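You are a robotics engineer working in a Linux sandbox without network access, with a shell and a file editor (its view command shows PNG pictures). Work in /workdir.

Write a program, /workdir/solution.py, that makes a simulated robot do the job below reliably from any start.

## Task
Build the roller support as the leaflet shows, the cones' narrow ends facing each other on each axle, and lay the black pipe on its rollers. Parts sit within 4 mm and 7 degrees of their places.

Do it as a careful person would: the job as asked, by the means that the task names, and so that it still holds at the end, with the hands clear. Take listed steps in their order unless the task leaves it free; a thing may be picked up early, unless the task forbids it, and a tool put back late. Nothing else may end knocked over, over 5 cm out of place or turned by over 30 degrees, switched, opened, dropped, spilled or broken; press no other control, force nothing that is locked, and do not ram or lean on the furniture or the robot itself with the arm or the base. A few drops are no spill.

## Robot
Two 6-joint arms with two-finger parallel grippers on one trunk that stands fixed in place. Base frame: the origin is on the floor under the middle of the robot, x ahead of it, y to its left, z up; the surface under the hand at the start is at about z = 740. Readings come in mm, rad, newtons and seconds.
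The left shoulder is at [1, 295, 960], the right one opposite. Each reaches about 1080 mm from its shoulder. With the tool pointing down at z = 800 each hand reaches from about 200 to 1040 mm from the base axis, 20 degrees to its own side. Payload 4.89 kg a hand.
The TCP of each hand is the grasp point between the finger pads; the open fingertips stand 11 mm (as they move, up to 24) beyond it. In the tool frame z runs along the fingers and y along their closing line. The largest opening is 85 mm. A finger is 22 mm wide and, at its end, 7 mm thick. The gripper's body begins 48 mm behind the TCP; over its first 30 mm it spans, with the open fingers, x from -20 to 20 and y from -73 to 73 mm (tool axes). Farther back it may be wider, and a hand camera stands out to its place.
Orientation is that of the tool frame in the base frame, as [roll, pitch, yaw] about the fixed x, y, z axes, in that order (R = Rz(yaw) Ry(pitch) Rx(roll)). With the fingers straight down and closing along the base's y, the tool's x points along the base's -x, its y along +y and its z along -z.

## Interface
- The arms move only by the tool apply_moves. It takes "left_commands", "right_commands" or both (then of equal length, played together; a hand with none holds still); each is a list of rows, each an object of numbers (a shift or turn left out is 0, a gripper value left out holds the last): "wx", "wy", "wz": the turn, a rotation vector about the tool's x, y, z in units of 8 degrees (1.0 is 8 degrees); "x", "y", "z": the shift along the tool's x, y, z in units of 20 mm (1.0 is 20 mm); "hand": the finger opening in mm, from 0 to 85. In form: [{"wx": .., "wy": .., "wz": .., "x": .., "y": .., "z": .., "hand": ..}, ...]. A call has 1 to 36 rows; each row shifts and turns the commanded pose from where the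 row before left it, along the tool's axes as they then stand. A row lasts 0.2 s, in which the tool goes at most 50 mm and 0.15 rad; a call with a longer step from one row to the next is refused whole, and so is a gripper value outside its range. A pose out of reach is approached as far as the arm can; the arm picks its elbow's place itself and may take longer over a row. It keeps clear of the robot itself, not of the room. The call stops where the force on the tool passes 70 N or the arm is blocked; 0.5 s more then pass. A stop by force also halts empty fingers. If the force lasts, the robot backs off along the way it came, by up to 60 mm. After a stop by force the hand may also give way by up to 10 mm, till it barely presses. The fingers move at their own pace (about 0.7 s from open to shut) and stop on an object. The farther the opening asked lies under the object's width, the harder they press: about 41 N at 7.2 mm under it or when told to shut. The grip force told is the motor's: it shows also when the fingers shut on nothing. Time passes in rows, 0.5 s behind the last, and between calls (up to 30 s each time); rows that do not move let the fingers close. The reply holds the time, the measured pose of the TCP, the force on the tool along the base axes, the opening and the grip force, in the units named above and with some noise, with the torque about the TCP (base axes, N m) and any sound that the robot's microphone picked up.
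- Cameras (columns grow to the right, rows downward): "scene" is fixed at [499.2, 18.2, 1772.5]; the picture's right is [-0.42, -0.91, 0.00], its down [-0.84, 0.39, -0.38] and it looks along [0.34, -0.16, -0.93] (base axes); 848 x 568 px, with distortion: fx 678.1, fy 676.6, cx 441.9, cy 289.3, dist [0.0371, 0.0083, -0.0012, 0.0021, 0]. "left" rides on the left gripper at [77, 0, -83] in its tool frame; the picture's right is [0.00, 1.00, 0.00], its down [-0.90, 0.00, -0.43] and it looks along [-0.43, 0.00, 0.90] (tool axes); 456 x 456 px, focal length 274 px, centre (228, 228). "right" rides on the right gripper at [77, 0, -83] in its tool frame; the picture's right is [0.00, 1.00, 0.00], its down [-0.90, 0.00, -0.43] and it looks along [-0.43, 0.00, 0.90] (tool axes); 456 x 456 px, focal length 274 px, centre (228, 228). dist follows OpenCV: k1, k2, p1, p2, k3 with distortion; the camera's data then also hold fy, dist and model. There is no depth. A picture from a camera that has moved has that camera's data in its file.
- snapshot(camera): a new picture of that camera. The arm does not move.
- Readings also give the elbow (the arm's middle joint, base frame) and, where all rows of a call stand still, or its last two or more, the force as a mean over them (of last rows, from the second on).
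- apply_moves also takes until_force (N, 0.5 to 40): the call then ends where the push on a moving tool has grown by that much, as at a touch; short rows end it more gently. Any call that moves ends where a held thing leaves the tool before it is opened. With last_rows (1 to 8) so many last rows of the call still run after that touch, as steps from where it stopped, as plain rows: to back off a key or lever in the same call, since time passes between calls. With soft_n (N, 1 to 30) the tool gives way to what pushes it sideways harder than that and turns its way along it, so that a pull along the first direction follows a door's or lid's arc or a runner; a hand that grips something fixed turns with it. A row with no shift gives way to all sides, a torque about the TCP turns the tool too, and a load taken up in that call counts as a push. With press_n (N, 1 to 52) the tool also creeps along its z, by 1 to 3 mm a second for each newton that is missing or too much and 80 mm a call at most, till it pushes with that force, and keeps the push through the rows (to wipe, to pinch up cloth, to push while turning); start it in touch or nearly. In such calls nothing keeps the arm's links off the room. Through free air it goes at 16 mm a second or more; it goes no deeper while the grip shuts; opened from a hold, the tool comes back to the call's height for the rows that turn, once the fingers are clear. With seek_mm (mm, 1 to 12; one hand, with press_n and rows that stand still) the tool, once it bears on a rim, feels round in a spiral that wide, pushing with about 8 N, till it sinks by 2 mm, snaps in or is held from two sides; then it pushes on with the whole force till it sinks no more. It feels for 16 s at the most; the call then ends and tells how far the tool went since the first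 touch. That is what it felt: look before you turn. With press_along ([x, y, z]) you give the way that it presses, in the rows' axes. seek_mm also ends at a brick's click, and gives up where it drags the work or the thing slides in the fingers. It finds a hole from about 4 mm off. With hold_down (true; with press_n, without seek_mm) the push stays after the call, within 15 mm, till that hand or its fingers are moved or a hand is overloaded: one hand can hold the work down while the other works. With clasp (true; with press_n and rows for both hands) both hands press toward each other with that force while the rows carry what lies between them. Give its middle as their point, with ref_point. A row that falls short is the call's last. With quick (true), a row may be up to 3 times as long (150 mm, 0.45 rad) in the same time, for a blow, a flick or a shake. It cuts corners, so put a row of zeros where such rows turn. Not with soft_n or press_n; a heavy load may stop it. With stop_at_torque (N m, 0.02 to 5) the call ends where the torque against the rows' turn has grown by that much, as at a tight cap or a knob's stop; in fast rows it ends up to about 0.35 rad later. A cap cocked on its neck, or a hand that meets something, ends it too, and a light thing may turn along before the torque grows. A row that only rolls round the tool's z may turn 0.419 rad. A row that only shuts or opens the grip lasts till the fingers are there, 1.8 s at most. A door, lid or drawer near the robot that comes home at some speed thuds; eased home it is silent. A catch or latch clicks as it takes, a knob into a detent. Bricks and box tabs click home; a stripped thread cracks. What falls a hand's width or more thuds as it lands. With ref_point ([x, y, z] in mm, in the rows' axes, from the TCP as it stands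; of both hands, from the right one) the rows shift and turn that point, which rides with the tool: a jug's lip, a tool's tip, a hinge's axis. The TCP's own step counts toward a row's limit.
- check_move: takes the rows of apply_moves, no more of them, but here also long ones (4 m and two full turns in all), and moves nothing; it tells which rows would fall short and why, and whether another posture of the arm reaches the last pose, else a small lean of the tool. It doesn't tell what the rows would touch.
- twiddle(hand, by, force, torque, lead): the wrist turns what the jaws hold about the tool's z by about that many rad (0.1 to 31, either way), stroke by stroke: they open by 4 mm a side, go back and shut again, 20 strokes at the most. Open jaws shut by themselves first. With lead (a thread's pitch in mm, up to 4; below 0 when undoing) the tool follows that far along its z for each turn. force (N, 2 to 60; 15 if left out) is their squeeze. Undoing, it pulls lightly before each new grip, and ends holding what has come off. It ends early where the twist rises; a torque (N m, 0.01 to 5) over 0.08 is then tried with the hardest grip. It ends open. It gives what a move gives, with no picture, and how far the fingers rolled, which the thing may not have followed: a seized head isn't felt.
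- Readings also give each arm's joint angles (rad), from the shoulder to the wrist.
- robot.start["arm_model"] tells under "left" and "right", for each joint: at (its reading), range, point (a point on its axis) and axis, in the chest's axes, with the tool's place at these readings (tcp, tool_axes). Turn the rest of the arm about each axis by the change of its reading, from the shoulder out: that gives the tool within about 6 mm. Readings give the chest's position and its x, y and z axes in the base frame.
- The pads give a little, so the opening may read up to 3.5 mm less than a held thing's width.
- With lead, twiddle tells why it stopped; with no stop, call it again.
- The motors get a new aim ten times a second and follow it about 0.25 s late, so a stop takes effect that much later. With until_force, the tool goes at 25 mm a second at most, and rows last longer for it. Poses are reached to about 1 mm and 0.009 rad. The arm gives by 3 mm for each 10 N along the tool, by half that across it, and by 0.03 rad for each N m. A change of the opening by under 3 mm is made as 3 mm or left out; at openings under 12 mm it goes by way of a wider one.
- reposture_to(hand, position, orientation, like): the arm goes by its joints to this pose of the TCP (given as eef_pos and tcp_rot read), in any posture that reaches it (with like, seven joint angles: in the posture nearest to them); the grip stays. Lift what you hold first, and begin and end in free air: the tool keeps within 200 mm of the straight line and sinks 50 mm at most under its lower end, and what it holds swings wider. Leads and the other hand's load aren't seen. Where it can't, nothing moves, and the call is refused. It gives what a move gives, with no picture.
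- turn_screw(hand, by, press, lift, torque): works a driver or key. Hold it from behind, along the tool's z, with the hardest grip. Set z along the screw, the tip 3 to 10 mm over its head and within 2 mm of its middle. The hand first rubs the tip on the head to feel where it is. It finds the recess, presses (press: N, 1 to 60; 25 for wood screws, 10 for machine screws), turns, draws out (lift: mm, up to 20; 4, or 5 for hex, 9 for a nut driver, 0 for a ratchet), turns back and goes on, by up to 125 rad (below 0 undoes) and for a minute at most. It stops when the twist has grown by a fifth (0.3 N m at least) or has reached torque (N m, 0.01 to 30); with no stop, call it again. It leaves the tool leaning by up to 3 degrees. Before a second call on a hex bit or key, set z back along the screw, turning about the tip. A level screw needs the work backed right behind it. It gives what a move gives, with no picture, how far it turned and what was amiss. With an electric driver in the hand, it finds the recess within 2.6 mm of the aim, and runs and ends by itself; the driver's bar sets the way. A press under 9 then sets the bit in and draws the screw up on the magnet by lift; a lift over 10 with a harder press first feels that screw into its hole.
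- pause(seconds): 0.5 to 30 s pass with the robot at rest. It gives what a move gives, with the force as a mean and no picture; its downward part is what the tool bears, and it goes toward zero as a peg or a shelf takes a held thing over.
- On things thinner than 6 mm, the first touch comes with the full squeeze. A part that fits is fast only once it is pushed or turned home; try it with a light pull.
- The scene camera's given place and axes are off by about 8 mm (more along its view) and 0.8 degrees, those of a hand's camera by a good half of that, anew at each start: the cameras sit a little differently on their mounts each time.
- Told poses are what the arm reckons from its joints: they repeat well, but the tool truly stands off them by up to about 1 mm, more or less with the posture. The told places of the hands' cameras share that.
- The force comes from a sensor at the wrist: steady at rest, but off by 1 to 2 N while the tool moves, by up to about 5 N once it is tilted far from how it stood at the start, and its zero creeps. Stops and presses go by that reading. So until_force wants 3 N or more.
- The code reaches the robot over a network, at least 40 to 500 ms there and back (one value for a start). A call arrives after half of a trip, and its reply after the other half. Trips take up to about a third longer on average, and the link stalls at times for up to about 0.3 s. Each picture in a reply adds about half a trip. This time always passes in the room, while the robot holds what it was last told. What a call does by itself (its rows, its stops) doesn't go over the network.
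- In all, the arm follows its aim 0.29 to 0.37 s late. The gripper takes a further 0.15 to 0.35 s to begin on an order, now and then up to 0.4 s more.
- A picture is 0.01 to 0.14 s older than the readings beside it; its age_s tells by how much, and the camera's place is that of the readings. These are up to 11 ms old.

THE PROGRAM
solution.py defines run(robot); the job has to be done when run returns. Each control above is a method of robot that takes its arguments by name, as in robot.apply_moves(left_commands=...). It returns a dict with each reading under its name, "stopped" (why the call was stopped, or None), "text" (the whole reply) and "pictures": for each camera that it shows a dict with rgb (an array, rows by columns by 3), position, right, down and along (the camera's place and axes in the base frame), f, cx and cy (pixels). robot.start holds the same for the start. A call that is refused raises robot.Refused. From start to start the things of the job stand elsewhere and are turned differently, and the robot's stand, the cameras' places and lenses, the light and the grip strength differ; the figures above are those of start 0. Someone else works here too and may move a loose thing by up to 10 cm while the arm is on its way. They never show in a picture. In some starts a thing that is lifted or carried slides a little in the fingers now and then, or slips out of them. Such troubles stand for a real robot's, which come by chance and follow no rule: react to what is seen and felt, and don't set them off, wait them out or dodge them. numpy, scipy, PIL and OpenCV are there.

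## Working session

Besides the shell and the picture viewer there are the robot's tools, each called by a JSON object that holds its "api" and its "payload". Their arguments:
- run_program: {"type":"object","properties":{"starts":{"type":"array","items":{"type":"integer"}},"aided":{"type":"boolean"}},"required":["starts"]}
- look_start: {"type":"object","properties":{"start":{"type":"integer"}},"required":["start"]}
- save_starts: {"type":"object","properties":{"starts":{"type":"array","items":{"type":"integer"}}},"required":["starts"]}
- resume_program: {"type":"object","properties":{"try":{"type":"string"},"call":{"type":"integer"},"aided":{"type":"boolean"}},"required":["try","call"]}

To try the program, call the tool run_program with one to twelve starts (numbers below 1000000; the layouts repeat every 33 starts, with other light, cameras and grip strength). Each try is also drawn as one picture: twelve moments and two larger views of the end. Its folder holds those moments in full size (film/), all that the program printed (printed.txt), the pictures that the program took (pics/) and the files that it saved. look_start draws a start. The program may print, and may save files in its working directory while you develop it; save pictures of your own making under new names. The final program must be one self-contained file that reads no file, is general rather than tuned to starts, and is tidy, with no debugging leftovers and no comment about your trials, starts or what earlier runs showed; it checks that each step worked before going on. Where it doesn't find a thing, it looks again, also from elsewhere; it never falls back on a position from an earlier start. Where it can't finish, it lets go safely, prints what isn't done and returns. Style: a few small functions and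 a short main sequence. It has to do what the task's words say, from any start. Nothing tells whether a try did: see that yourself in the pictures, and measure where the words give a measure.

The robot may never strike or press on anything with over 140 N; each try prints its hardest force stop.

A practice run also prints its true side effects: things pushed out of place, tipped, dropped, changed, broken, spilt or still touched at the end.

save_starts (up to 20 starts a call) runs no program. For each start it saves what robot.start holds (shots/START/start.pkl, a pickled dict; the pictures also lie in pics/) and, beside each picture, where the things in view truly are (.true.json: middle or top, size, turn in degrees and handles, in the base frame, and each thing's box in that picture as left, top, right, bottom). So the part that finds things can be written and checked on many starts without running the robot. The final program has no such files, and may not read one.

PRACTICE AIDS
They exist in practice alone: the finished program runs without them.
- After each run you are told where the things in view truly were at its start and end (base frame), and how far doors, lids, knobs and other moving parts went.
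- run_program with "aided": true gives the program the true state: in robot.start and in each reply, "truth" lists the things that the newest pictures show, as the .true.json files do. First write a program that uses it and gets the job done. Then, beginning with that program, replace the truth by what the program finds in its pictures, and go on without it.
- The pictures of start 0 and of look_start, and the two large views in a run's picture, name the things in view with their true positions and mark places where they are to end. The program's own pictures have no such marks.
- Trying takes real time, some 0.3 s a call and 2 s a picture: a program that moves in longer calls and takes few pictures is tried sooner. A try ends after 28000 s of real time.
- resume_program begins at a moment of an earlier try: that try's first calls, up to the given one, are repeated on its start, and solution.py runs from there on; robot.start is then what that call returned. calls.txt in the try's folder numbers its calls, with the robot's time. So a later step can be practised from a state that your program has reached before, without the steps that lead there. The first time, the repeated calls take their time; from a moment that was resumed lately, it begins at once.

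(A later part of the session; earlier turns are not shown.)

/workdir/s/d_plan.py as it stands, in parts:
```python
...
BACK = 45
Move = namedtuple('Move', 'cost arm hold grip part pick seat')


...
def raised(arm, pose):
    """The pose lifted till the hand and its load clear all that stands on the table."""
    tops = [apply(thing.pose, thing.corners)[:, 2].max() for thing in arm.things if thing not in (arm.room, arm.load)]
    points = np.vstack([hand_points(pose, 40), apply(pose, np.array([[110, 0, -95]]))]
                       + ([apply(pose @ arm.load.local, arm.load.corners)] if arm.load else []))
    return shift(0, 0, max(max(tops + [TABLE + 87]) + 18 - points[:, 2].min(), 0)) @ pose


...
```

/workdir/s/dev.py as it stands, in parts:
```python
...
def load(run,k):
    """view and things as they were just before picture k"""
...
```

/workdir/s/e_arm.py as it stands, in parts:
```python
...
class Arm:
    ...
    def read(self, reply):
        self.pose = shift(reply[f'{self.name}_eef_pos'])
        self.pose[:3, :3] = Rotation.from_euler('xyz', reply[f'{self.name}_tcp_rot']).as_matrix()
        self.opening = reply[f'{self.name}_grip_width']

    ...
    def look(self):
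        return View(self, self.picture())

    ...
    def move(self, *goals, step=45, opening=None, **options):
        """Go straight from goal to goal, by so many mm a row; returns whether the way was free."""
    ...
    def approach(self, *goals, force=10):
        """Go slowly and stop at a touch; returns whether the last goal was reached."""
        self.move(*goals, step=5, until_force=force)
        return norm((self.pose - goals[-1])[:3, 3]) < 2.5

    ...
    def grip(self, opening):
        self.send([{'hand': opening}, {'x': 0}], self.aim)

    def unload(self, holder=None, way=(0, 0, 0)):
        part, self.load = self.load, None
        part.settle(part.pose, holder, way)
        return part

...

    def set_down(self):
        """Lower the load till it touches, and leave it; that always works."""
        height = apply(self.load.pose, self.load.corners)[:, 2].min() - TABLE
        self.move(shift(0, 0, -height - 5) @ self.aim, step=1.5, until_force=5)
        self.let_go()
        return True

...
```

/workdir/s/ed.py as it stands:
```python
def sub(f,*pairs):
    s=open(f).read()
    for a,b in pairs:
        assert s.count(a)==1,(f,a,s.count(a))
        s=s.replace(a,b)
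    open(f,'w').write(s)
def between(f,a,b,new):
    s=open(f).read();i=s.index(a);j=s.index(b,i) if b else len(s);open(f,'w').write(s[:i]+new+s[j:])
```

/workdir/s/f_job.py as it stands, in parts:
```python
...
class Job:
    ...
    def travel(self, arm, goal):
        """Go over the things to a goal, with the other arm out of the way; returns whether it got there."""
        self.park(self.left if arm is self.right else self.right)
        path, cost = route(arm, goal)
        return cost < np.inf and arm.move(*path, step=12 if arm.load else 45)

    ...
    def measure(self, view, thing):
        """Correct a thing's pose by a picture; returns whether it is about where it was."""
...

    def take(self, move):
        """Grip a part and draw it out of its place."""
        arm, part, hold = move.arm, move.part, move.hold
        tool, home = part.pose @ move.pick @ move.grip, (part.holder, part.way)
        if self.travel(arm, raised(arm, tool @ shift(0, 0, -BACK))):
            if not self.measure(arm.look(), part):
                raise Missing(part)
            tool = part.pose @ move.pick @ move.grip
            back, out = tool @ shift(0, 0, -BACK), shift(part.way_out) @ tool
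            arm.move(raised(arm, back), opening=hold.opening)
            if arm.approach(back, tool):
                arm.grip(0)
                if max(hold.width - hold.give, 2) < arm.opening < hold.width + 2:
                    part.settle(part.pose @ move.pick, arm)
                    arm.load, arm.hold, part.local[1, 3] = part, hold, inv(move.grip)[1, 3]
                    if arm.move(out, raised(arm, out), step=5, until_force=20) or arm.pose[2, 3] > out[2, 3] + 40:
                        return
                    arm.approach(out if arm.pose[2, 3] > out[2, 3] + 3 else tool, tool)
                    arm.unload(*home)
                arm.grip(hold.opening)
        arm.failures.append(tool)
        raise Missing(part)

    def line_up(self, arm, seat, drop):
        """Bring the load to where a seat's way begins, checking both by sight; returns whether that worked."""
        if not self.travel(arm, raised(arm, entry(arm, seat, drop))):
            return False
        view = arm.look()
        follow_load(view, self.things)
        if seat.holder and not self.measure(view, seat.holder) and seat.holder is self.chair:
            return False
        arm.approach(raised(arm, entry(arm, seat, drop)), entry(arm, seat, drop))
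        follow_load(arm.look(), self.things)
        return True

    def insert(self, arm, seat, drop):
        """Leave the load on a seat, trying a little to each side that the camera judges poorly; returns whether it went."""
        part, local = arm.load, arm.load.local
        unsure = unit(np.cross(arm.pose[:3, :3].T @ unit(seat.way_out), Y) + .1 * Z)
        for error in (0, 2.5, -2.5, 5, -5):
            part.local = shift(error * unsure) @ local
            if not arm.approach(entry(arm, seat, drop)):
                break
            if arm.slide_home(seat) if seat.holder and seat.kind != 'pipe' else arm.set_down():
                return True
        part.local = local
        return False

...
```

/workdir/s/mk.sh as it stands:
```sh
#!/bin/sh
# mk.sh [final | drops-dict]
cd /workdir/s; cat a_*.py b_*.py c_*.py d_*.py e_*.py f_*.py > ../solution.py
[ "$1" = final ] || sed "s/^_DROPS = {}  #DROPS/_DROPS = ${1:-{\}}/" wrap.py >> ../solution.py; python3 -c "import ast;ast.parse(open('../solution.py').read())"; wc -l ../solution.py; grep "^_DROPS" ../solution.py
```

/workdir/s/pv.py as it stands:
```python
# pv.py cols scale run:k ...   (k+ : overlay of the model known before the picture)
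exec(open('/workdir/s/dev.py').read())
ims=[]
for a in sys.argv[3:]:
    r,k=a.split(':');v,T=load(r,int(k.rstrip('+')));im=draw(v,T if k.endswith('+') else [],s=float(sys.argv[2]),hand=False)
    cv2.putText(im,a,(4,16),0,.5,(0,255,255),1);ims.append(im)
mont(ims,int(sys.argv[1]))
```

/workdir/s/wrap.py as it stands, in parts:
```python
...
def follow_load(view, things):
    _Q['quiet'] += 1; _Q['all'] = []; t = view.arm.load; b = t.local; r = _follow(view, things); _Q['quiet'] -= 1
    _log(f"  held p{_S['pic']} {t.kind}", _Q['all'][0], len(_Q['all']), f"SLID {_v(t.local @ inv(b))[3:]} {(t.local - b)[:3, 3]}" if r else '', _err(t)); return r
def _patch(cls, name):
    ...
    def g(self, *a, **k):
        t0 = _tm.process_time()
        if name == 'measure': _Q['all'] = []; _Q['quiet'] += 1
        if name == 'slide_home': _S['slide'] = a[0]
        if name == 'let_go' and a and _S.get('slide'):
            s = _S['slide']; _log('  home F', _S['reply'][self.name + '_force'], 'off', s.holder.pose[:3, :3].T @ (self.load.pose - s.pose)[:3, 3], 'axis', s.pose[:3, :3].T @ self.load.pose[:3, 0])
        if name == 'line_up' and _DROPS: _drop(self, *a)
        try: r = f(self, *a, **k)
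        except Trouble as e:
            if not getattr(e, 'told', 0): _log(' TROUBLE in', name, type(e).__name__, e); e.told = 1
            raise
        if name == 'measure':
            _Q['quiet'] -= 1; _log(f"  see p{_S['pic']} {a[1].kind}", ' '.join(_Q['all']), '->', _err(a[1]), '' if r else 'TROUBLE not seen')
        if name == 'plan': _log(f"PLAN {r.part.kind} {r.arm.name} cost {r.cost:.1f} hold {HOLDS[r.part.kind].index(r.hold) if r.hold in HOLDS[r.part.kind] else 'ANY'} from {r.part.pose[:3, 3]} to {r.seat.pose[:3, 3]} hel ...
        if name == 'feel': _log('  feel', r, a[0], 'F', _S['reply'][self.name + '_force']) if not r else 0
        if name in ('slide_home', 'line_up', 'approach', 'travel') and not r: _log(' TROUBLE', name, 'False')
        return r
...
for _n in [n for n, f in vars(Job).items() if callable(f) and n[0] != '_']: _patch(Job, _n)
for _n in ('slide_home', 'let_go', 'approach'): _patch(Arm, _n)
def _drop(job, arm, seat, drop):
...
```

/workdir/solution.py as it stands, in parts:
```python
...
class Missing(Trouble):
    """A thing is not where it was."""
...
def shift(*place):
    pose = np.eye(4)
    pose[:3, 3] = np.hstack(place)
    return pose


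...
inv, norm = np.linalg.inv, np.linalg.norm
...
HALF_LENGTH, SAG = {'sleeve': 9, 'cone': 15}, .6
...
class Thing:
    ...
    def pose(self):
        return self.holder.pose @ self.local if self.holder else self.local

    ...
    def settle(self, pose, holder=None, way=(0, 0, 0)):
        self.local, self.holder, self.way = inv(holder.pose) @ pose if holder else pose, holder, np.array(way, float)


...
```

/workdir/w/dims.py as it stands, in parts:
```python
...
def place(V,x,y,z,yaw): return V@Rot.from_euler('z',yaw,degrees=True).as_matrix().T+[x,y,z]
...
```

```bash
cd /workdir/s; python3 chk.py 32
```

```text
== 032_start4 OK  1.0 1.2 1.3 1.0 1.1 1.3 1.4 1.3 1.2/0 0.6/5 0.3/6 1.0/0 
  564.3 cheek R0.4 !approach !approach sliderr[-1.1 0.3 -4.4] tilt0/2 !slide_home !slide_home !slide_home !slide_home 
== 032_start6 OK  1.2 1.3 1.4 1.4 1.0 1.0 1.1 1.4 1.4/0 0.9/5 0.9/4 0.8/-1 
  481.7 sleeve R9.5 Xput [p54 sleeve 0.86 e1 t90/88] [p57 sleeve 0.88 e1 t90/91] 
== 032_start7 OK  1.4 1.1 1.3 1.0 1.3 1.2 1.1 1.2 1.2/0 0.8/6 1.5/5 0.7/3 
  82.7 sleeve R2.0 unseen:p15:sleeve Xput [p22 sleeve 0.82 e1 t90/90] [p25 sleeve 0.67 e1 t90/91] 
  207.3 sleeve R2.9 unseen:p29:sleeve Xput [p36 sleeve 0.75 e1 t90/90] [p39 sleeve 0.79 e1 t90/91] 
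== 032_start13 OK  1.4 1.4 1.0 1.3 1.1 1.0 1.1 1.2 1.8/0 0.7/4 0.4/4 0.9/1 
  131.0 sleeve L2.6 sliderr[1.0 -0.5 -0.5] tilt83/90 !slide_home !slide_home unseen:p19:sleeve Xput [p26 sleeve 0.78 e1 t90/91] [p29 sleeve 0.68 e1 t90/91] 
== 032_start16 OK  1.1 1.0 1.3 1.0 1.2 1.0 1.1 1.1 1.3/0 1.2/6 0.9/6 0.8/1 

== 032_start17 OK  1.1 1.2 1.1 1.1 1.0 1.1 1.2 1.0 1.5/0 0.8/6 0.8/5 0.7/-1 

== 032_start18 BAD 1.8 1.2 1.9 1.3 1.2 1.1 1.3 1.2 1.6/0 0.4/4 99.9/4 248.9/3 Stopped, as a pin could not be fitted. Not fitted: pin, pipe
  183.6 cone R0.7 SLIP Xtravel [p27 cone 0.95 e1 t119/61] [p30 cone 0.97 e1 t119/61] 
  676.2 pin R2.8 SLIP snd Xtravel [p70 pin 0.65 e2 t90/90] [p73 pin 0.67 e2 t90/90] 
  819.5 pin R11.0 unseen:p78:pin Xtake [p85 pin 0.56 e3 t90/90] [p88 pin 0.73 e1 t90/90] 
  899.2 pin R10.8 unseen:p89:pin Xtake [p96 pin 0.68 e1 t90/90] [p99 pin 0.65 e2 t90/90] 
  985.3 pin R10.8 unseen:p100:pin Xtake [p107 pin 0.57 e3 t90/90] [p110 pin 0.69 e1 t90/90] 
  1072.6 pin R10.8 unseen:p111:pin Xtake [p118 pin 0.67 e1 t90/90] [p121 pin 0.74 e1 t90/90] 
  1157.7 pin R10.8 unseen:p122:pin Xtake [p129 pin 0.70 e1 t90/90] [p132 pin 0.56 e2 t90/90] 
  1242.7 pin R10.8 unseen:p133:pin Xtake [p140 pin 0.70 e1 t90/90] [p143 pin 0.66 e1 t90/90] 
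  1329.6 pin R10.8 unseen:p144:pin Xtake [p151 pin 0.63 e1 t90/90] [p154 pin 0.59 e2 t90/90] 
  1414.0 pin R10.8 unseen:p155:pin Xtake [p162 pin 0.70 e1 t90/90] [p165 pin 0.69 e1 t90/90] Xfill
== 032_start19 OK  1.8 1.1 1.1 1.1 1.2 1.1 1.1 1.1 1.8/0 0.6/6 0.8/5 0.7/-1 
  442.6 sleeve R8.3 Xput [p50 sleeve 0.83 e0 t90/92] [p53 sleeve 0.83 e0 t90/92] 
  600.7 pin R3.1 Xput [p68 pin 0.88 e2 t174/174] [p71 pin 0.94 e1 t174/174] 
```

```bash
cd /workdir/s; grep -n "p78\|p89\|PLAN pin" ../runs/032_start18/log.txt | cut -c1-260 | head; python3 pv.py 3 1.2 32.18:78 32.18:78+ 32.18:73+ 32.7:15 32.7:15+ 32.13:19+
```

```text
90: 630.5 c223 PLAN pin right cost 2.3 hold 0 from [689.6 200.0 774.5] to [823.1 -176.8 802.0] held [8.0 0 28.3] axis [0.1 0 1.0] 0.6s
98: 676.2 c242 PLAN pin right cost 2.8 hold 0 from [749.8 200.5 774.5] to [816.6 -276.4 802.0] held [9.9 0 27.9] axis [0.3 0 1.0] 0.3s
107: 773.1 c272 PLAN pin right cost 4.1 hold 0 from [736.5 13.8 748.0] to [694.5 110.2 748.0] held [-15.0 0 19.4] axis [-1.0 0 0] 1.0s
113: 819.5 c289 PLAN pin right cost 11.0 hold 0 from [693.9 113.2 747.7] to [816.5 -276.6 802.0] held [4.6 0 27.9] axis [-0.3 0 1.0] 0.5s
114: 824.4 c291   see p78 pin 0.00[0 0 0 0 0 0] 0.00[0 0 0 0 0 0] -> err[-0.1 0.2 -0.3] tilt90/90 TROUBLE not seen
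120: 899.2 c313 PLAN pin right cost 10.8 hold 0 from [692.9 112.4 748.0] to [816.5 -276.8 802.0] held [4.6 0 27.9] axis [-0.3 0 1.0] 0.3s
121: 910.2 c316   see p89 pin 0.00[0 0 0 0 0 0] 0.00[0 0 0 0 0 0] -> err[-1.1 -0.6 0] tilt90/90 TROUBLE not seen
127: 985.3 c338 PLAN pin right cost 10.8 hold 0 from [692.9 111.9 748.0] to [816.6 -276.9 802.0] held [4.6 0 27.9] axis [-0.3 0 1.0] 0.4s
134:1072.6 c363 PLAN pin right cost 10.8 hold 0 from [692.9 112.6 748.0] to [816.6 -276.8 802.0] held [4.6 0 27.9] axis [-0.3 0 1.0] 0.4s
141:1157.7 c388 PLAN pin right cost 10.8 hold 0 from [693.4 112.6 748.0] to [816.5 -276.7 802.0] held [4.6 0 27.9] axis [-0.3 0 1.0] 0.5s
```

View /workdir/w/m0.png

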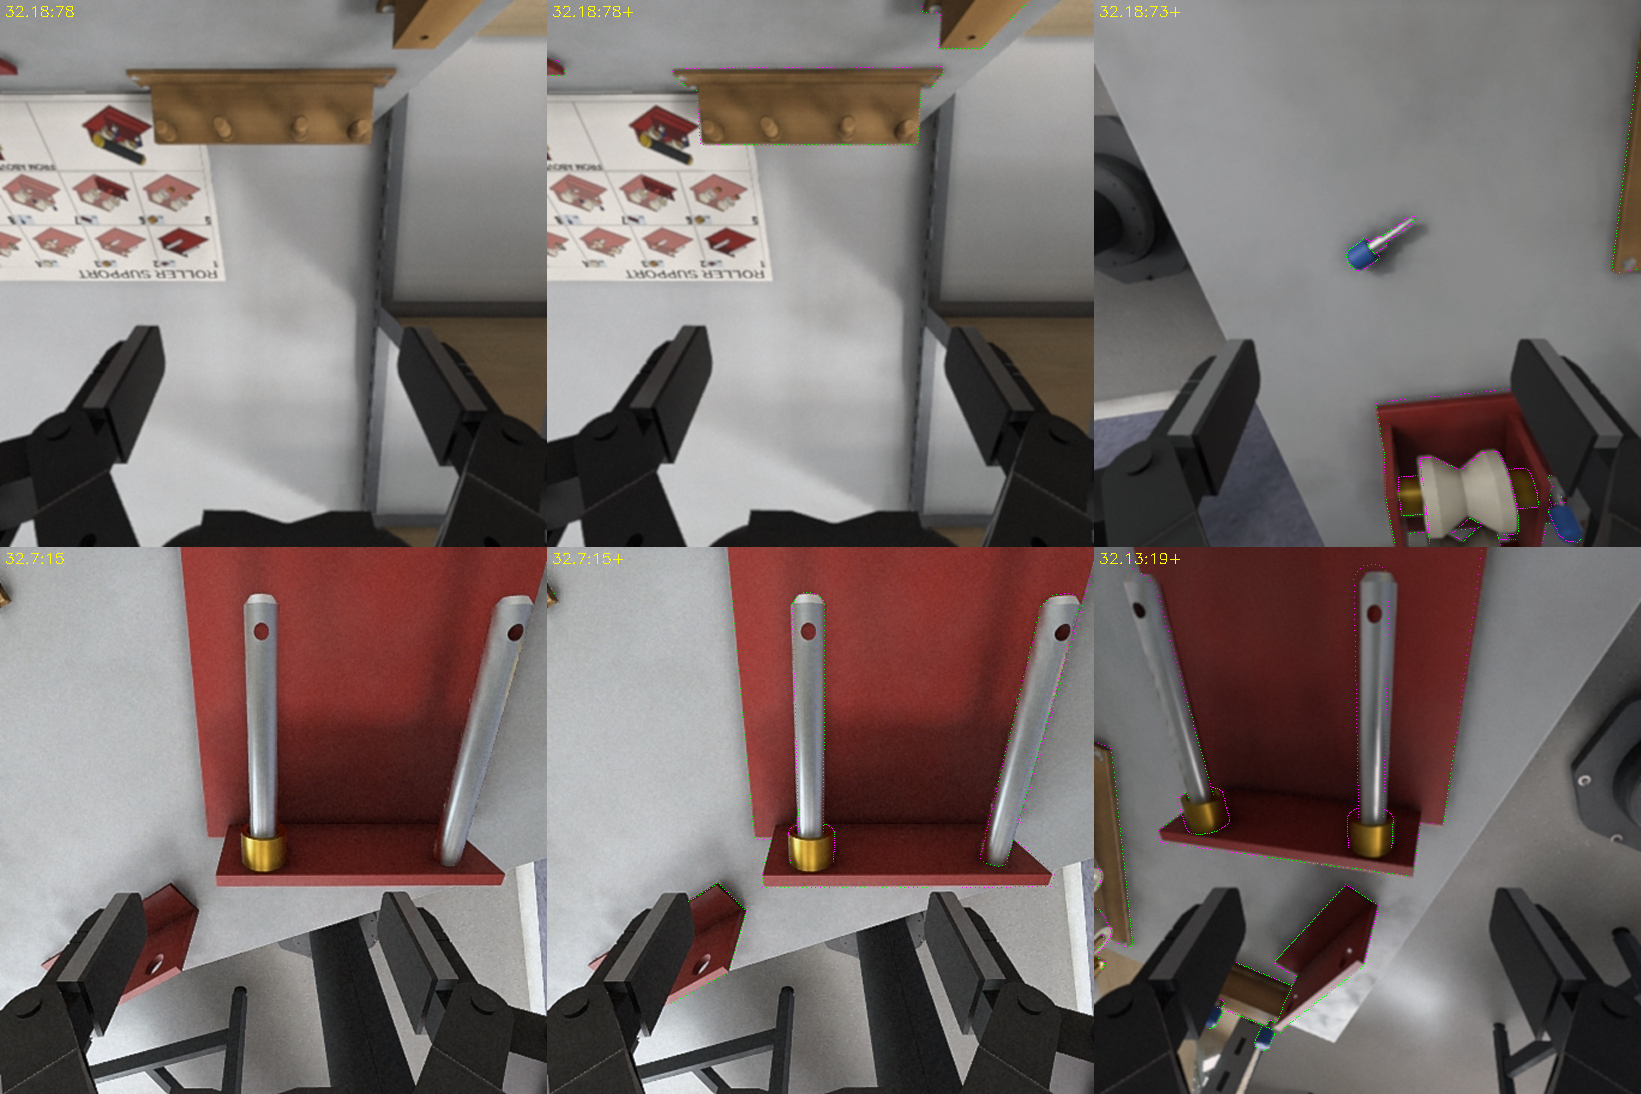

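```bash
cd /workdir/s; sed -n '/PLAN cheek/,/PLAN pin/p' ../runs/032_start4/log.txt | cut -c1-230; grep -h -B8 -A1 "TROUBLE in put" ../runs/032_start6/log.txt ../runs/032_start19/log.txt | cut -c1-230
```

```text
 564.3 c199 PLAN cheek right cost 0.4 hold 0 from [726.4 115.8 785.0] to [798.5 -134.5 795.7] held [0 0 -2.0] axis [1.0 0 0] 1.2s
 571.8 c201   see p48 cheek 0.88[0.6 -0.5 0 0 0 0] 0.88[0.9 -0.6 0 0 0 0] -> err[0.9 1.2 0.5] tilt0/0 
 591.9 c207   held p49 cheek 0.58[0.6 0.2 0 0 0 0] 1  err[-1.0 -0.1 5.7] tilt0/0
 591.9 c207   see p49 chair 0.62[-0.5 0.3 0 0 0 0.1] 0.62[-0.7 0.5 0 0 0 0.2] -> err[0.1 0.3 0.5] tilt0/0 
 597.8 c208   STOP right row 21 (right hand): the force on the tool changed by as mu [809.7, -105.7, 798.1] F [0.1, -0.4, 0.2] w 6.0
 597.8 c208  TROUBLE approach False
 597.8 c209   held p50 cheek 0.51[0.2 0 0 0 0 0] 26  err[-0.6 0.4 4.8] tilt0/0
 600.4 c210   STOP right row 2 (right hand): the force on the tool changed by as muc [809.8, -105.7, 798.0] F [0.5, -0.7, -0.4] w 6.0
 600.4 c210  TROUBLE approach False
 614.8 c215   search p52 chair 0.83 [763.4 -227.1 740.0 0 0 -110.7] None err[-0.4 0 0.5] tilt0/0 4.1s
 634.9 c221   search p55 chair 0.91 [763.9 -226.9 740.0 0 0 -110.6] None err[0 0.3 0.5] tilt0/0 6.1s
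 650.9 c224   held p56 cheek 0.48[0.4 0.1 0 0 0 0] 26 SLID [0 1.5 0] [-0.6 0 13.6] err[-1.1 0.3 -4.4] tilt0/2
 650.9 c224   see p56 chair 0.66[-0.1 0.3 0 0 0 0.1] 0.50[-0.3 0.7 0 0 0 0.4] -> err[0.2 0.3 0.5] tilt0/0 
 658.1 c226   held p57 cheek 0.90[-0.1 0.5 0 0 0 0] 1  err[-1.0 0 -3.7] tilt2/0
 662.6 c228   STOP right row 12 (right hand): the force on the tool changed by as mu [807.6, -111.5, 807.9] F [0.9, 0.7, -2.5] w 6.0
 664.3 c229   STOP right row 5 (right hand): the force on the tool changed by as muc [807.6, -111.6, 808.3] F [0.8, 0.6, -2.4] w 6.0
 665.8 c230   STOP right row 5 (right hand): the force on the tool changed by as muc [807.8, -111.7, 808.8] F [0.7, 0.5, -2.2] w 6.0
 667.0 c231  TROUBLE slide_home False
 671.2 c233   STOP right row 12 (right hand): the force on the tool changed by as mu [809.6, -112.0, 810.9] F [0.6, 0.6, -2.1] w 6.0
 672.7 c234   STOP right row 4 (right hand): the force on the tool changed by as muc [809.1, -111.9, 810.8] F [0.8, 0.7, -2.2] w 6.0
 674.4 c235   STOP right row 6 (right hand): the force on the tool changed by as muc [808.9, -112.1, 811.2] F [0.8, 0.9, -2.5] w 6.0
 675.6 c236  TROUBLE slide_home False
 680.0 c238   STOP right row 12 (right hand): the force on the tool changed by as mu [808.9, -112.4, 804.9] F [0.2, 0.6, -2.2] w 6.0
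 681.8 c239   STOP right row 6 (right hand): the force on the tool changed by as muc [808.2, -112.6, 805.1] F [0.4, 1.0, -2.2] w 6.0
 683.5 c240   STOP right row 6 (right hand): the force on the tool changed by as muc [808.0, -112.7, 805.4] F [0.0, 0.7, -2.5] w 6.0
 684.7 c241  TROUBLE slide_home False
 689.1 c243   STOP right row 12 (right hand): the force on the tool changed by as mu [809.3, -111.9, 812.6] F [0.5, 0.0, -2.7] w 6.0
 690.8 c244   STOP right row 5 (right hand): the force on the tool changed by as muc [809.0, -111.9, 812.8] F [0.4, 0.3, -2.3] w 6.0
 692.5 c245   STOP right row 6 (right hand): the force on the tool changed by as muc [808.9, -111.9, 812.9] F [0.9, 1.1, -3.1] w 6.0
 693.7 c246  TROUBLE slide_home False
 703.8 c251   STOP right row 7 (right hand): the force on the tool changed by as muc [799.0, -134.7, 802.5] F [0.0, 0.8, -2.7] w 6.0
 703.8 c251   home F [0.0, 0.8, -2.7] off [0.5 -0.7 0.4] axis [1.0 0 0]
 709.1 c255   see p58 cheek 0.75[0 0.2 0 0 0 -0.3] 0.82[0.4 0.2 -0.1 0 -2.7 -0.5] -> err[-1.0 0.6 1.6] tilt0/0 
 709.1 c255 PLAN pin left cost 3.1 hold 0 from [690.4 249.8 774.5] to [755.4 -107.5 802.0] held [-8.5 0 28.4] axis [0 0 1.0] 1.1s
 481.7 c179 PLAN sleeve right cost 9.5 hold 0 from [937.7 196.9 794.4] to [855.5 -152.3 795.0] held [-8.5 0 19.2] axis [-0.9 0 0.5] 6.1s
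 491.9 c181   see p44 sleeve 0.72[-0.2 -0.1 -0.1 0 0 0.1] 0.71[0.6 0 -0.7 -0.4 -0.6 1.2] -> err[-1.1 -0.1 0.3] tilt90/90 
 514.4 c188   held p45 sleeve 0.84[-1.2 0.5 0 0 0 0] 1  err[-1.2 -0.1 -0.3] tilt90/90
 514.4 c188   see p45 chair 0.64[0.6 0 0 0 0 0] 0.58[0.9 0.1 0 0 0 0] -> err[0.8 0.2 0.5] tilt0/0 
 518.7 c190   held p46 sleeve 0.89[-1.7 0.2 -0.1 0 0 0] 1  err[-0.5 0.1 -0.2] tilt90/90
 527.8 c194   STOP right row 7 (right hand): the force on the tool changed by as muc [837.9, -149.8, 808.0] F [-2.7, -0.4, -0.4] w 24.0
 527.8 c194   home F [-2.7, -0.4, -0.4] off [-1.4 -0.2 0.2] axis [1.0 0 0]
 532.5 c198   see p47 sleeve 0.87[-2.2 0 -0.1 0 0 0] 0.87[0.4 0 -1.7 0.2 0.3 0.7] -> err[-2.6 1.0 1.1] tilt90/90 
 532.5 c198  TROUBLE in put Missing the sleeve is not where it was
 543.1 c203   search p49 chair 0.81 [934.7 -214.4 740.0 0 0 -8.3] None err[0.6 0.2 0.5] tilt0/0 4.3s
--
 442.6 c159 PLAN sleeve right cost 8.3 hold 0 from [887.3 247.1 794.4] to [806.6 -124.4 795.0] held [-8.5 0 16.7] axis [-0.9 0 0.5] 1.1s
 447.9 c161   see p40 sleeve 0.69[0 0 0 0 0 0] 0.68[0.5 -0.1 -0.6 0.3 -0.4 1.4] -> err[-0.2 0.2 0.4] tilt90/90 
 470.9 c168   held p41 sleeve 0.89[0.2 0.5 0 0 0 0] 1  err[0.5 -0.6 -0.5] tilt90/90
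 470.9 c168   see p41 chair 0.36[0.2 0.4 0 0 0 0.1] 0.61[1.4 0.6 0 0 0 0.2] -> err[1.1 0 0.5] tilt0/0 
 475.5 c170   held p42 sleeve 0.85[0.1 0 0 0 0 0] 1  err[0 0.3 0] tilt90/90
 485.1 c174   STOP right row 8 (right hand): the force on the tool changed by as muc [791.4, -123.1, 805.3] F [-4.1, -0.6, 1.2] w 23.4
 485.1 c174   home F [-4.1, -0.6, 1.2] off [-1.1 -0.3 0.4] axis [1.0 0 0]
 490.2 c178   see p43 sleeve 0.86[-2.7 0.1 -0.1 0 0 0] 0.86[0 0.2 -1.9 1.1 0.9 0.9] -> err[-2.1 -0.2 1.3] tilt90/90 
 490.2 c178  TROUBLE in put Missing the sleeve is not where it was
 501.0 c183   search p45 chair 0.96 [889.5 -180.7 740.0 0 0 -4.4] None err[-0.2 0 0.5] tilt0/0 4.5s
--
 600.7 c218 PLAN pin right cost 3.1 hold 0 from [690.4 250.3 774.5] to [776.8 -222.3 802.0] held [-9.9 0 27.9] axis [-0.3 0 1.0] 1.0s
 611.4 c221   see p58 pin 0.83[0.1 0 -0.1 0 -0.1 0] 0.83[0.3 -0.2 -0.4 -0.2 0.4 -0.8] -> err[0.2 0.4 0.4] tilt180/180 
 636.3 c228   held p59 pin 0.60[0 0.5 0.5 0 0 0] 1  err[-0.8 -0.5 -0.5] tilt180/180
 636.3 c228   see p59 chair 0.68[-0.3 0.1 0 0 0 0.1] 0.72[-0.4 0.1 0 0 0 0.1] -> err[-0.6 -0.1 0.5] tilt0/0 
 639.8 c230   held p60 pin 0.70[0 -0.3 0.3 0 0 0] 1  err[-0.4 -0.1 -0.5] tilt180/180
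 648.7 c234   STOP right row 10 (right hand): the force on the tool changed by as mu [774.7, -221.9, 832.3] F [0.1, -0.9, 2.7] w 15.0
 648.7 c234   home F [0.1, -0.9, 2.7] off [0.7 0.2 0.3] axis [1.0 0 0]
 653.9 c238   see p61 pin 0.26[-1.7 0.1 0 0 0 0] 0.84[-2.3 1.1 0.4 0.1 -0.5 -4.1] -> err[-0.3 1.3 2.6] tilt174/176 
 653.9 c238  TROUBLE in put Missing the pin is not where it was
 664.6 c243   search p63 chair 0.94 [889.6 -180.8 740.0 0 0 -4.5] None err[-0.1 -0.1 0.5] tilt0/0 5.1s
```

```bash
cd /workdir/s; cat > /tmp/e.py <<'EOF'
exec(open('ed.py').read())
between('f_job.py','    def take(self, move):','    def line_up(', '''    def reach_for(self, move):
        """Bring the open fingers round a part, checking its place by sight; returns whether they got there."""
        arm, part = move.arm, move.part
        if not self.travel(arm, raised(arm, move.tool(BACK))):
            return False
        seen = self.measure(arm.look(), part)
        arm.move(raised(arm, move.tool(BACK)), opening=move.hold.opening)
        seen = seen or arm.approach(move.tool(BACK)) and self.measure(arm.look(), part)
        return seen and arm.approach(move.tool(BACK), move.tool())

    def take(self, move):
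        """Grip a part and draw it out of its place."""
        arm, part, hold = move.arm, move.part, move.hold
        there = self.reach_for(move)
        tool, out, home = move.tool(), shift(part.way_out) @ move.tool(), (part.holder, part.way)
        if there:
            arm.grip(0)
            if max(hold.width - hold.give, 2) < arm.opening < hold.width + 2:
                part.settle(part.pose @ move.pick, arm)
                arm.load, arm.hold, part.local[1, 3] = part, hold, inv(move.grip)[1, 3]
                if arm.move(out, raised(arm, out), step=5, until_force=20) or arm.pose[2, 3] > out[2, 3] + 40:
                    return
                arm.approach(out if arm.pose[2, 3] > out[2, 3] + 3 else tool, tool)
                arm.unload(*home)
            arm.grip(hold.opening)
        arm.failures.append(tool)
        raise Missing(part)

''')
sub('f_job.py',('''        follow_load(arm.look(), self.things)
        return True
''','''        follow_load(arm.look(), self.things)
        if seat.holder and seat.kind == 'cheek':
            arm.feel_height(seat.pose[2, 3] - SAG)
        return True
'''),("Y) + .1 * Z)","Y) + .1 * X)"))
sub('d_plan.py',("""Move = namedtuple('Move', 'cost arm hold grip part pick seat')
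""","""

class Move(namedtuple('Move', 'cost arm hold grip part pick seat')):
    \"\"\"One hand's trip with one part; pick is the turn of the part at which the grip is meant.\"\"\"

    def tool(self, back=0):
        return self.part.pose @ self.pick @ self.grip @ shift(0, 0, -back)
"""))
sub('e_arm.py',('''    def set_down(self):''','''    def feel_height(self, height):
        """Stand the load on what lies beneath, where its height is known, to learn how far it has slid."""
        self.move(shift(0, 0, 2) @ self.aim)
        if not self.move(shift(0, 0, -16) @ self.aim, step=1.5, until_force=8):
            self.load.settle(shift(0, 0, height - self.load.pose[2, 3]) @ self.load.pose, self)

    def set_down(self):'''))
EOF
python3 /tmp/e.py; sed -i "s/^for _n in ('slide_home', 'let_go', 'approach'): /for _n in ('slide_home', 'let_go', 'approach', 'feel_height'): /; s/^        if name == 'feel': .*/        if name == 'feel_height': _log('  height', (self.load.local - b)[:3, 3], _err(self.load))/; s/^        if name == 'slide_home': _S\['slide'\] = a\[0\]/&\n        if name == 'feel_height': b = self.load.local/" wrap.py; ./mk.sh "{8: .6, 9: .4, 10: .4, 11: .6}"; grep -n "feel_height" ../solution.py
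```

```text
1354 ../solution.py
_DROPS = {8: .6, 9: .4, 10: .4, 11: .6}
952:    def feel_height(self, height):
1186:            arm.feel_height(seat.pose[2, 3] - SAG)
1317:        if name == 'feel_height': b = self.load.local
1328:        if name == 'feel_height': _log('  height', (self.load.local - b)[:3, 3], _err(self.load))
1333:for _n in ('slide_home', 'let_go', 'approach', 'feel_height'): _patch(Arm, _n)
```

{"api": "run_program", "payload": {"starts": [21,22,23,24,25,26,27,28], "aided": true}}

```text
start 21: the program ran to its end; ended at 912 s after 313 calls; force stops 0; side effects: none; picture: runs/033_start21/film.png
truly, at the start (base frame, mm): roller chair middle [797.0, -209.0, 774.0], turned -115.0 degrees; spacer sleeve middle [938.0, 197.0, 794.0], turned -90.0 degrees; cone roller middle [932.0, 135.0, 794.0], turned -90.0 degrees; cone roller middle [932.0, 55.0, 794.0], turned -90.0 degrees; spacer sleeve middle [937.0, -7.0, 794.0], turned -90.0 degrees; linch pin middle [740.0, 200.0, 774.0], turned -90.0 degrees; spacer sleeve middle [937.0, -373.0, 794.0], turned -90.0 degrees; cone roller middle [931.0, -435.0, 794.0], turned -90.0 degrees; cone roller middle [931.0, -515.0, 794.0], turned -90.0 degrees; spacer sleeve middle [937.0, -577.0, 794.0], turned -90.0 degrees; linch pin middle [800.0, 200.0, 774.0], turned -90.0 degrees; front cheek middle [774.0, -12.0, 769.0], turned 26.0 degrees; heating pipe middle [765.0, -460.0, 770.0], turned -180.0 degrees
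truly, at the end (base frame, mm): roller chair middle [797.0, -209.0, 774.0], turned -115.0 degrees; spacer sleeve middle [807.0, -158.0, 794.0], turned 65.0 degrees; cone roller middle [828.0, -168.0, 794.0], turned 65.0 degrees; cone roller middle [786.0, -259.0, 794.0], turned 65.0 degrees; linch pin middle [744.0, -240.0, 802.0], turned -11.0 degrees; cone roller middle [813.0, -272.0, 794.0], turned -115.0 degrees; cone roller middle [856.0, -181.0, 794.0], turned -115.0 degrees; spacer sleeve middle [764.0, -248.0, 794.0], turned -115.0 degrees; linch pin middle [787.0, -149.0, 802.0], turned -115.0 degrees; front cheek middle [762.0, -193.0, 779.0], turned -115.0 degrees; heating pipe middle [821.0, -219.0, 835.0], turned -26.0 degrees

start 22: the program ran to its end; ended at 849 s after 315 calls; force stops 0; side effects: none; picture: runs/033_start22/film.png
truly, at the start (base frame, mm): roller chair middle [829.0, -191.0, 774.0], turned -178.0 degrees; spacer sleeve middle [938.0, 197.0, 794.0], turned -90.0 degrees; cone roller middle [931.0, 135.0, 794.0], turned -90.0 degrees; cone roller middle [931.0, 55.0, 794.0], turned -90.0 degrees; spacer sleeve middle [938.0, -7.0, 794.0], turned -90.0 degrees; linch pin middle [740.0, 200.0, 774.0], turned -90.0 degrees; spacer sleeve middle [938.0, -373.0, 794.0], turned -90.0 degrees; cone roller middle [931.0, -435.0, 794.0], turned -90.0 degrees; cone roller middle [931.0, -515.0, 794.0], turned -90.0 degrees; spacer sleeve middle [938.0, -577.0, 794.0], turned -90.0 degrees; linch pin middle [800.0, 200.0, 774.0], turned -90.0 degrees; front cheek middle [742.0, -10.0, 769.0], turned -88.0 degrees; heating pipe middle [766.0, -460.0, 770.0], turned -180.0 degrees
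truly, at the end (base frame, mm): roller chair middle [829.0, -191.0, 774.0], turned -178.0 degrees; spacer sleeve middle [879.0, -176.0, 794.0], turned -178.0 degrees; cone roller middle [880.0, -200.0, 794.0], turned 2.0 degrees; cone roller middle [780.0, -204.0, 794.0], turned 2.0 degrees; spacer sleeve middle [882.0, -254.0, 794.0], turned -178.0 degrees; linch pin middle [778.0, -158.0, 802.0], turned -38.0 degrees; spacer sleeve middle [782.0, -258.0, 794.0], turned -178.0 degrees; cone roller middle [781.0, -234.0, 794.0], turned -178.0 degrees; cone roller middle [881.0, -230.0, 794.0], turned -178.0 degrees; spacer sleeve middle [779.0, -180.0, 794.0], turned -178.0 degrees; linch pin middle [877.0, -154.0, 802.0], turned -58.0 degrees; front cheek middle [827.0, -152.0, 779.0], turned -178.0 degrees; heating pipe middle [830.0, -217.0, 835.0], turned -87.0 degrees

start 23: the program ran to its end; ended at 1207 s after 433 calls; force stops 0; side effects: none; picture: runs/033_start23/film.png
truly, at the start (base frame, mm): roller chair middle [727.0, -141.0, 774.0], turned 90.0 degrees; spacer sleeve middle [888.0, 297.0, 794.0], turned -90.0 degrees; cone roller middle [882.0, 235.0, 794.0], turned -90.0 degrees; cone roller middle [882.0, 155.0, 794.0], turned -90.0 degrees; spacer sleeve middle [888.0, 93.0, 794.0], turned -90.0 degrees; linch pin middle [690.0, 300.0, 774.0], turned -90.0 degrees; spacer sleeve middle [887.0, -273.0, 794.0], turned -90.0 degrees; cone roller middle [881.0, -335.0, 794.0], turned -90.0 degrees; cone roller middle [881.0, -415.0, 794.0], turned -90.0 degrees; spacer sleeve middle [887.0, -477.0, 794.0], turned -90.0 degrees; linch pin middle [750.0, 300.0, 774.0], turned -90.0 degrees; front cheek middle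 [774.0, 148.0, 769.0], turned -95.0 degrees; heating pipe middle [715.0, -360.0, 770.0], turned -180.0 degrees
truly, at the end (base frame, mm): roller chair middle [726.0, -142.0, 774.0], turned 89.0 degrees; cone roller middle [717.0, -192.0, 794.0], turned -90.0 degrees; spacer sleeve middle [660.0, -191.0, 794.0], turned 89.0 degrees; cone roller middle [685.0, -191.0, 795.0], turned 88.0 degrees; linch pin middle [760.0, -191.0, 803.0], turned -91.0 degrees; front cheek middle [767.0, -142.0, 780.0], turned 91.0 degrees; heating pipe middle [634.0, -303.0, 767.0], turned -39.0 degrees
Stopped, as the pipe is lost. Not fitted: pipe

start 24: the program ran to its end; ended at 923 s after 302 calls; force stops 0; side effects: none; picture: runs/033_start24/film.png
truly, at the start (base frame, mm): roller chair middle [869.0, -166.0, 774.0], turned 10.0 degrees; spacer sleeve middle [938.0, 197.0, 794.0], turned -90.0 degrees; cone roller middle [932.0, 135.0, 794.0], turned -90.0 degrees; cone roller middle [932.0, 55.0, 794.0], turned -90.0 degrees; spacer sleeve middle [937.0, -7.0, 794.0], turned -90.0 degrees; linch pin middle [740.0, 200.0, 774.0], turned -90.0 degrees; spacer sleeve middle [937.0, -373.0, 794.0], turned -90.0 degrees; cone roller middle [931.0, -435.0, 794.0], turned -90.0 degrees; cone roller middle [931.0, -515.0, 794.0], turned -90.0 degrees; spacer sleeve middle [937.0, -577.0, 794.0], turned -90.0 degrees; linch pin middle [800.0, 200.0, 774.0], turned -90.0 degrees; front cheek middle [757.0, 117.0, 769.0], turned 174.0 degrees; heating pipe middle [765.0, -460.0, 770.0], turned -180.0 degrees
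truly, at the end (base frame, mm): roller chair middle [869.0, -166.0, 774.0], turned 10.0 degrees; spacer sleeve middle [822.0, -187.0, 794.0], turned 10.0 degrees; cone roller middle [818.0, -163.0, 794.0], turned -170.0 degrees; cone roller middle [917.0, -146.0, 794.0], turned -170.0 degrees; spacer sleeve middle [809.0, -110.0, 794.0], turned 10.0 degrees; linch pin middle [925.0, -192.0, 802.0], turned -51.0 degrees; spacer sleeve middle [908.0, -93.0, 794.0], turned 10.0 degrees; cone roller middle [912.0, -117.0, 794.0], turned 10.0 degrees; cone roller middle [813.0, -134.0, 794.0], turned 10.0 degrees; spacer sleeve middle [921.0, -170.0, 794.0], turned 10.0 degrees; linch pin middle [826.0, -208.0, 802.0], turned 144.0 degrees; front cheek middle [876.0, -204.0, 779.0], turned 10.0 degrees; heating pipe middle [866.0, -140.0, 835.0], turned 103.0 degrees

start 25: the program ran to its end; ended at 810 s after 302 calls; force stops 0; side effects: none; picture: runs/033_start25/film.png
truly, at the start (base frame, mm): roller chair middle [748.0, -242.0, 774.0], turned -103.0 degrees; spacer sleeve middle [888.0, 147.0, 794.0], turned -90.0 degrees; cone roller middle [882.0, 85.0, 794.0], turned -90.0 degrees; cone roller middle [882.0, 5.0, 794.0], turned -90.0 degrees; spacer sleeve middle [887.0, -57.0, 794.0], turned -90.0 degrees; linch pin middle [690.0, 150.0, 774.0], turned -90.0 degrees; spacer sleeve middle [887.0, -423.0, 794.0], turned -90.0 degrees; cone roller middle [881.0, -485.0, 794.0], turned -90.0 degrees; cone roller middle [881.0, -565.0, 794.0], turned -90.0 degrees; spacer sleeve middle [887.0, -627.0, 794.0], turned -90.0 degrees; linch pin middle [750.0, 150.0, 774.0], turned -90.0 degrees; front cheek middle [798.0, 87.0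, 769.0], turned 90.0 degrees; heating pipe middle [715.0, -510.0, 770.0], turned -180.0 degrees
truly, at the end (base frame, mm): roller chair middle [748.0, -242.0, 774.0], turned -103.0 degrees; spacer sleeve middle [747.0, -190.0, 794.0], turned -103.0 degrees; cone roller middle [770.0, -196.0, 794.0], turned 77.0 degrees; cone roller middle [747.0, -293.0, 794.0], turned 76.0 degrees; spacer sleeve middle [823.0, -208.0, 794.0], turned -103.0 degrees; linch pin middle [702.0, -283.0, 802.0], turned -134.0 degrees; spacer sleeve middle [799.0, -305.0, 794.0], turned -103.0 degrees; cone roller middle [776.0, -300.0, 794.0], turned -103.0 degrees; cone roller middle [799.0, -203.0, 794.0], turned -103.0 degrees; spacer sleeve middle [723.0, -287.0, 794.0], turned -103.0 degrees; linch pin middle [726.0, -186.0, 802.0], turned 2.0 degrees; front cheek middle [710.0, -234.0, 779.0], turned -103.0 degrees; heating pipe middle [773.0, -248.0, 835.0], turned -13.0 degrees

start 26: the program ran to its end; ended at 978 s after 302 calls; force stops 0; side effects: none; picture: runs/033_start26/film.png
truly, at the start (base frame, mm): roller chair middle [831.0, -121.0, 774.0], turned -2.0 degrees; spacer sleeve middle [888.0, 297.0, 794.0], turned -90.0 degrees; cone roller middle [881.0, 235.0, 794.0], turned -90.0 degrees; cone roller middle [881.0, 155.0, 794.0], turned -90.0 degrees; spacer sleeve middle [888.0, 93.0, 794.0], turned -90.0 degrees; linch pin middle [690.0, 300.0, 774.0], turned -90.0 degrees; spacer sleeve middle [888.0, -273.0, 794.0], turned -90.0 degrees; cone roller middle [881.0, -335.0, 794.0], turned -90.0 degrees; cone roller middle [881.0, -415.0, 794.0], turned -90.0 degrees; spacer sleeve middle [888.0, -477.0, 794.0], turned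 -90.0 degrees; linch pin middle [750.0, 300.0, 774.0], turned -90.0 degrees; front cheek middle [672.0, -142.0, 769.0], turned 72.0 degrees; heating pipe middle [716.0, -360.0, 770.0], turned -180.0 degrees
truly, at the end (base frame, mm): roller chair middle [831.0, -120.0, 774.0], turned -2.0 degrees; spacer sleeve middle [780.0, -131.0, 794.0], turned -2.0 degrees; cone roller middle [781.0, -108.0, 794.0], turned 178.0 degrees; cone roller middle [881.0, -111.0, 794.0], turned 178.0 degrees; spacer sleeve middle [783.0, -54.0, 794.0], turned -2.0 degrees; linch pin middle [808.0, -155.0, 762.0], turned 92.0 degrees; spacer sleeve middle [883.0, -57.0, 794.0], turned -2.0 degrees; cone roller middle [882.0, -81.0, 794.0], turned -2.0 degrees; cone roller middle [782.0, -78.0, 794.0], turned -2.0 degrees; spacer sleeve middle [880.0, -135.0, 794.0], turned -2.0 degrees; linch pin middle [879.0, -158.0, 802.0], turned -47.0 degrees; front cheek middle [829.0, -159.0, 779.0], turned -2.0 degrees; heating pipe middle [716.0, -360.0, 770.0], turned -180.0 degrees
Stopped, as no hand can bring a pin. Not fitted: pin, pipe

start 27: the program ran to its end; ended at 1340 s after 435 calls; force stops 0; side effects: none; picture: runs/033_start27/film.png
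truly, at the start (base frame, mm): roller chair middle [753.0, -175.0, 774.0], turned 29.0 degrees; spacer sleeve middle [888.0, 247.0, 794.0], turned -90.0 degrees; cone roller middle [881.0, 185.0, 794.0], turned -90.0 degrees; cone roller middle [881.0, 105.0, 794.0], turned -90.0 degrees; spacer sleeve middle [888.0, 43.0, 794.0], turned -90.0 degrees; linch pin middle [690.0, 250.0, 774.0], turned -90.0 degrees; spacer sleeve middle [888.0, -323.0, 794.0], turned -90.0 degrees; cone roller middle [881.0, -385.0, 794.0], turned -90.0 degrees; cone roller middle [881.0, -465.0, 794.0], turned -90.0 degrees; spacer sleeve middle [888.0, -527.0, 794.0], turned -90.0 degrees; linch pin middle [750.0, 250.0, 774.0], turned -90.0 degrees; front cheek middle [730.0, 53.0, 769.0], turned 78.0 degrees; heating pipe middle [716.0, -410.0, 770.0], turned -180.0 degrees; spray bottle middle [821.0, 480.0, 1232.0], turned -80.0 degrees
truly, at the end (base frame, mm): roller chair middle [753.0, -175.0, 774.0], turned 29.0 degrees; spacer sleeve middle [717.0, -212.0, 794.0], turned 29.0 degrees; cone roller middle [705.0, -191.0, 794.0], turned -151.0 degrees; cone roller middle [793.0, -143.0, 794.0], turned -151.0 degrees; spacer sleeve middle [678.0, -142.0, 794.0], turned 29.0 degrees; linch pin middle [813.0, -182.0, 802.0], turned -31.0 degrees; spacer sleeve middle [766.0, -94.0, 794.0], turned 29.0 degrees; cone roller middle [778.0, -115.0, 794.0], turned 29.0 degrees; cone roller middle [690.0, -163.0, 794.0], turned -151.0 degrees; spacer sleeve middle [804.0, -164.0, 794.0], turned 29.0 degrees; linch pin middle [725.0, -230.0, 802.0], turned -152.0 degrees; front cheek middle [773.0, -211.0, 779.0], turned 29.0 degrees; heating pipe middle [740.0, -154.0, 834.0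], turned -61.0 degrees

start 28: the program ran to its end; ended at 1182 s after 403 calls; force stops 0; side effects: none; picture: runs/033_start28/film.png
truly, at the start (base frame, mm): roller chair middle [842.0, -171.0, 774.0], turned -164.0 degrees; spacer sleeve middle [938.0, 197.0, 794.0], turned -90.0 degrees; cone roller middle [931.0, 135.0, 794.0], turned -90.0 degrees; cone roller middle [931.0, 55.0, 794.0], turned -90.0 degrees; spacer sleeve middle [938.0, -7.0, 794.0], turned -90.0 degrees; linch pin middle [740.0, 200.0, 774.0], turned -90.0 degrees; spacer sleeve middle [938.0, -373.0, 794.0], turned -90.0 degrees; cone roller middle [931.0, -435.0, 794.0], turned -90.0 degrees; cone roller middle [931.0, -515.0, 794.0], turned -90.0 degrees; spacer sleeve middle [938.0, -577.0, 794.0], turned -90.0 degrees; linch pin middle [800.0, 200.0, 774.0], turned -90.0 degrees; front cheek middle [818.0, 38.0, 769.0], turned -97.0 degrees; heating pipe middle [766.0, -460.0, 770.0], turned -180.0 degrees
truly, at the end (base frame, mm): roller chair middle [842.0, -171.0, 774.0], turned -164.0 degrees; spacer sleeve middle [886.0, -145.0, 794.0], turned -164.0 degrees; cone roller middle [893.0, -168.0, 794.0], turned 16.0 degrees; cone roller middle [797.0, -195.0, 794.0], turned 16.0 degrees; spacer sleeve middle [907.0, -220.0, 794.0], turned -164.0 degrees; linch pin middle [784.0, -151.0, 802.0], turned 147.0 degrees; spacer sleeve middle [811.0, -247.0, 794.0], turned -164.0 degrees; cone roller middle [805.0, -224.0, 794.0], turned -164.0 degrees; cone roller middle [901.0, -197.0, 794.0], turned -164.0 degrees; spacer sleeve middle [790.0, -172.0, 794.0], turned -164.0 degrees; linch pin middle [881.0, -124.0, 802.0], turned -29.0 degrees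; front cheek middle [830.0, -133.0, 779.0], turned -164.0 degrees; heating pipe middle [849.0, -195.0, 835.0], turned 106.0 degrees
```

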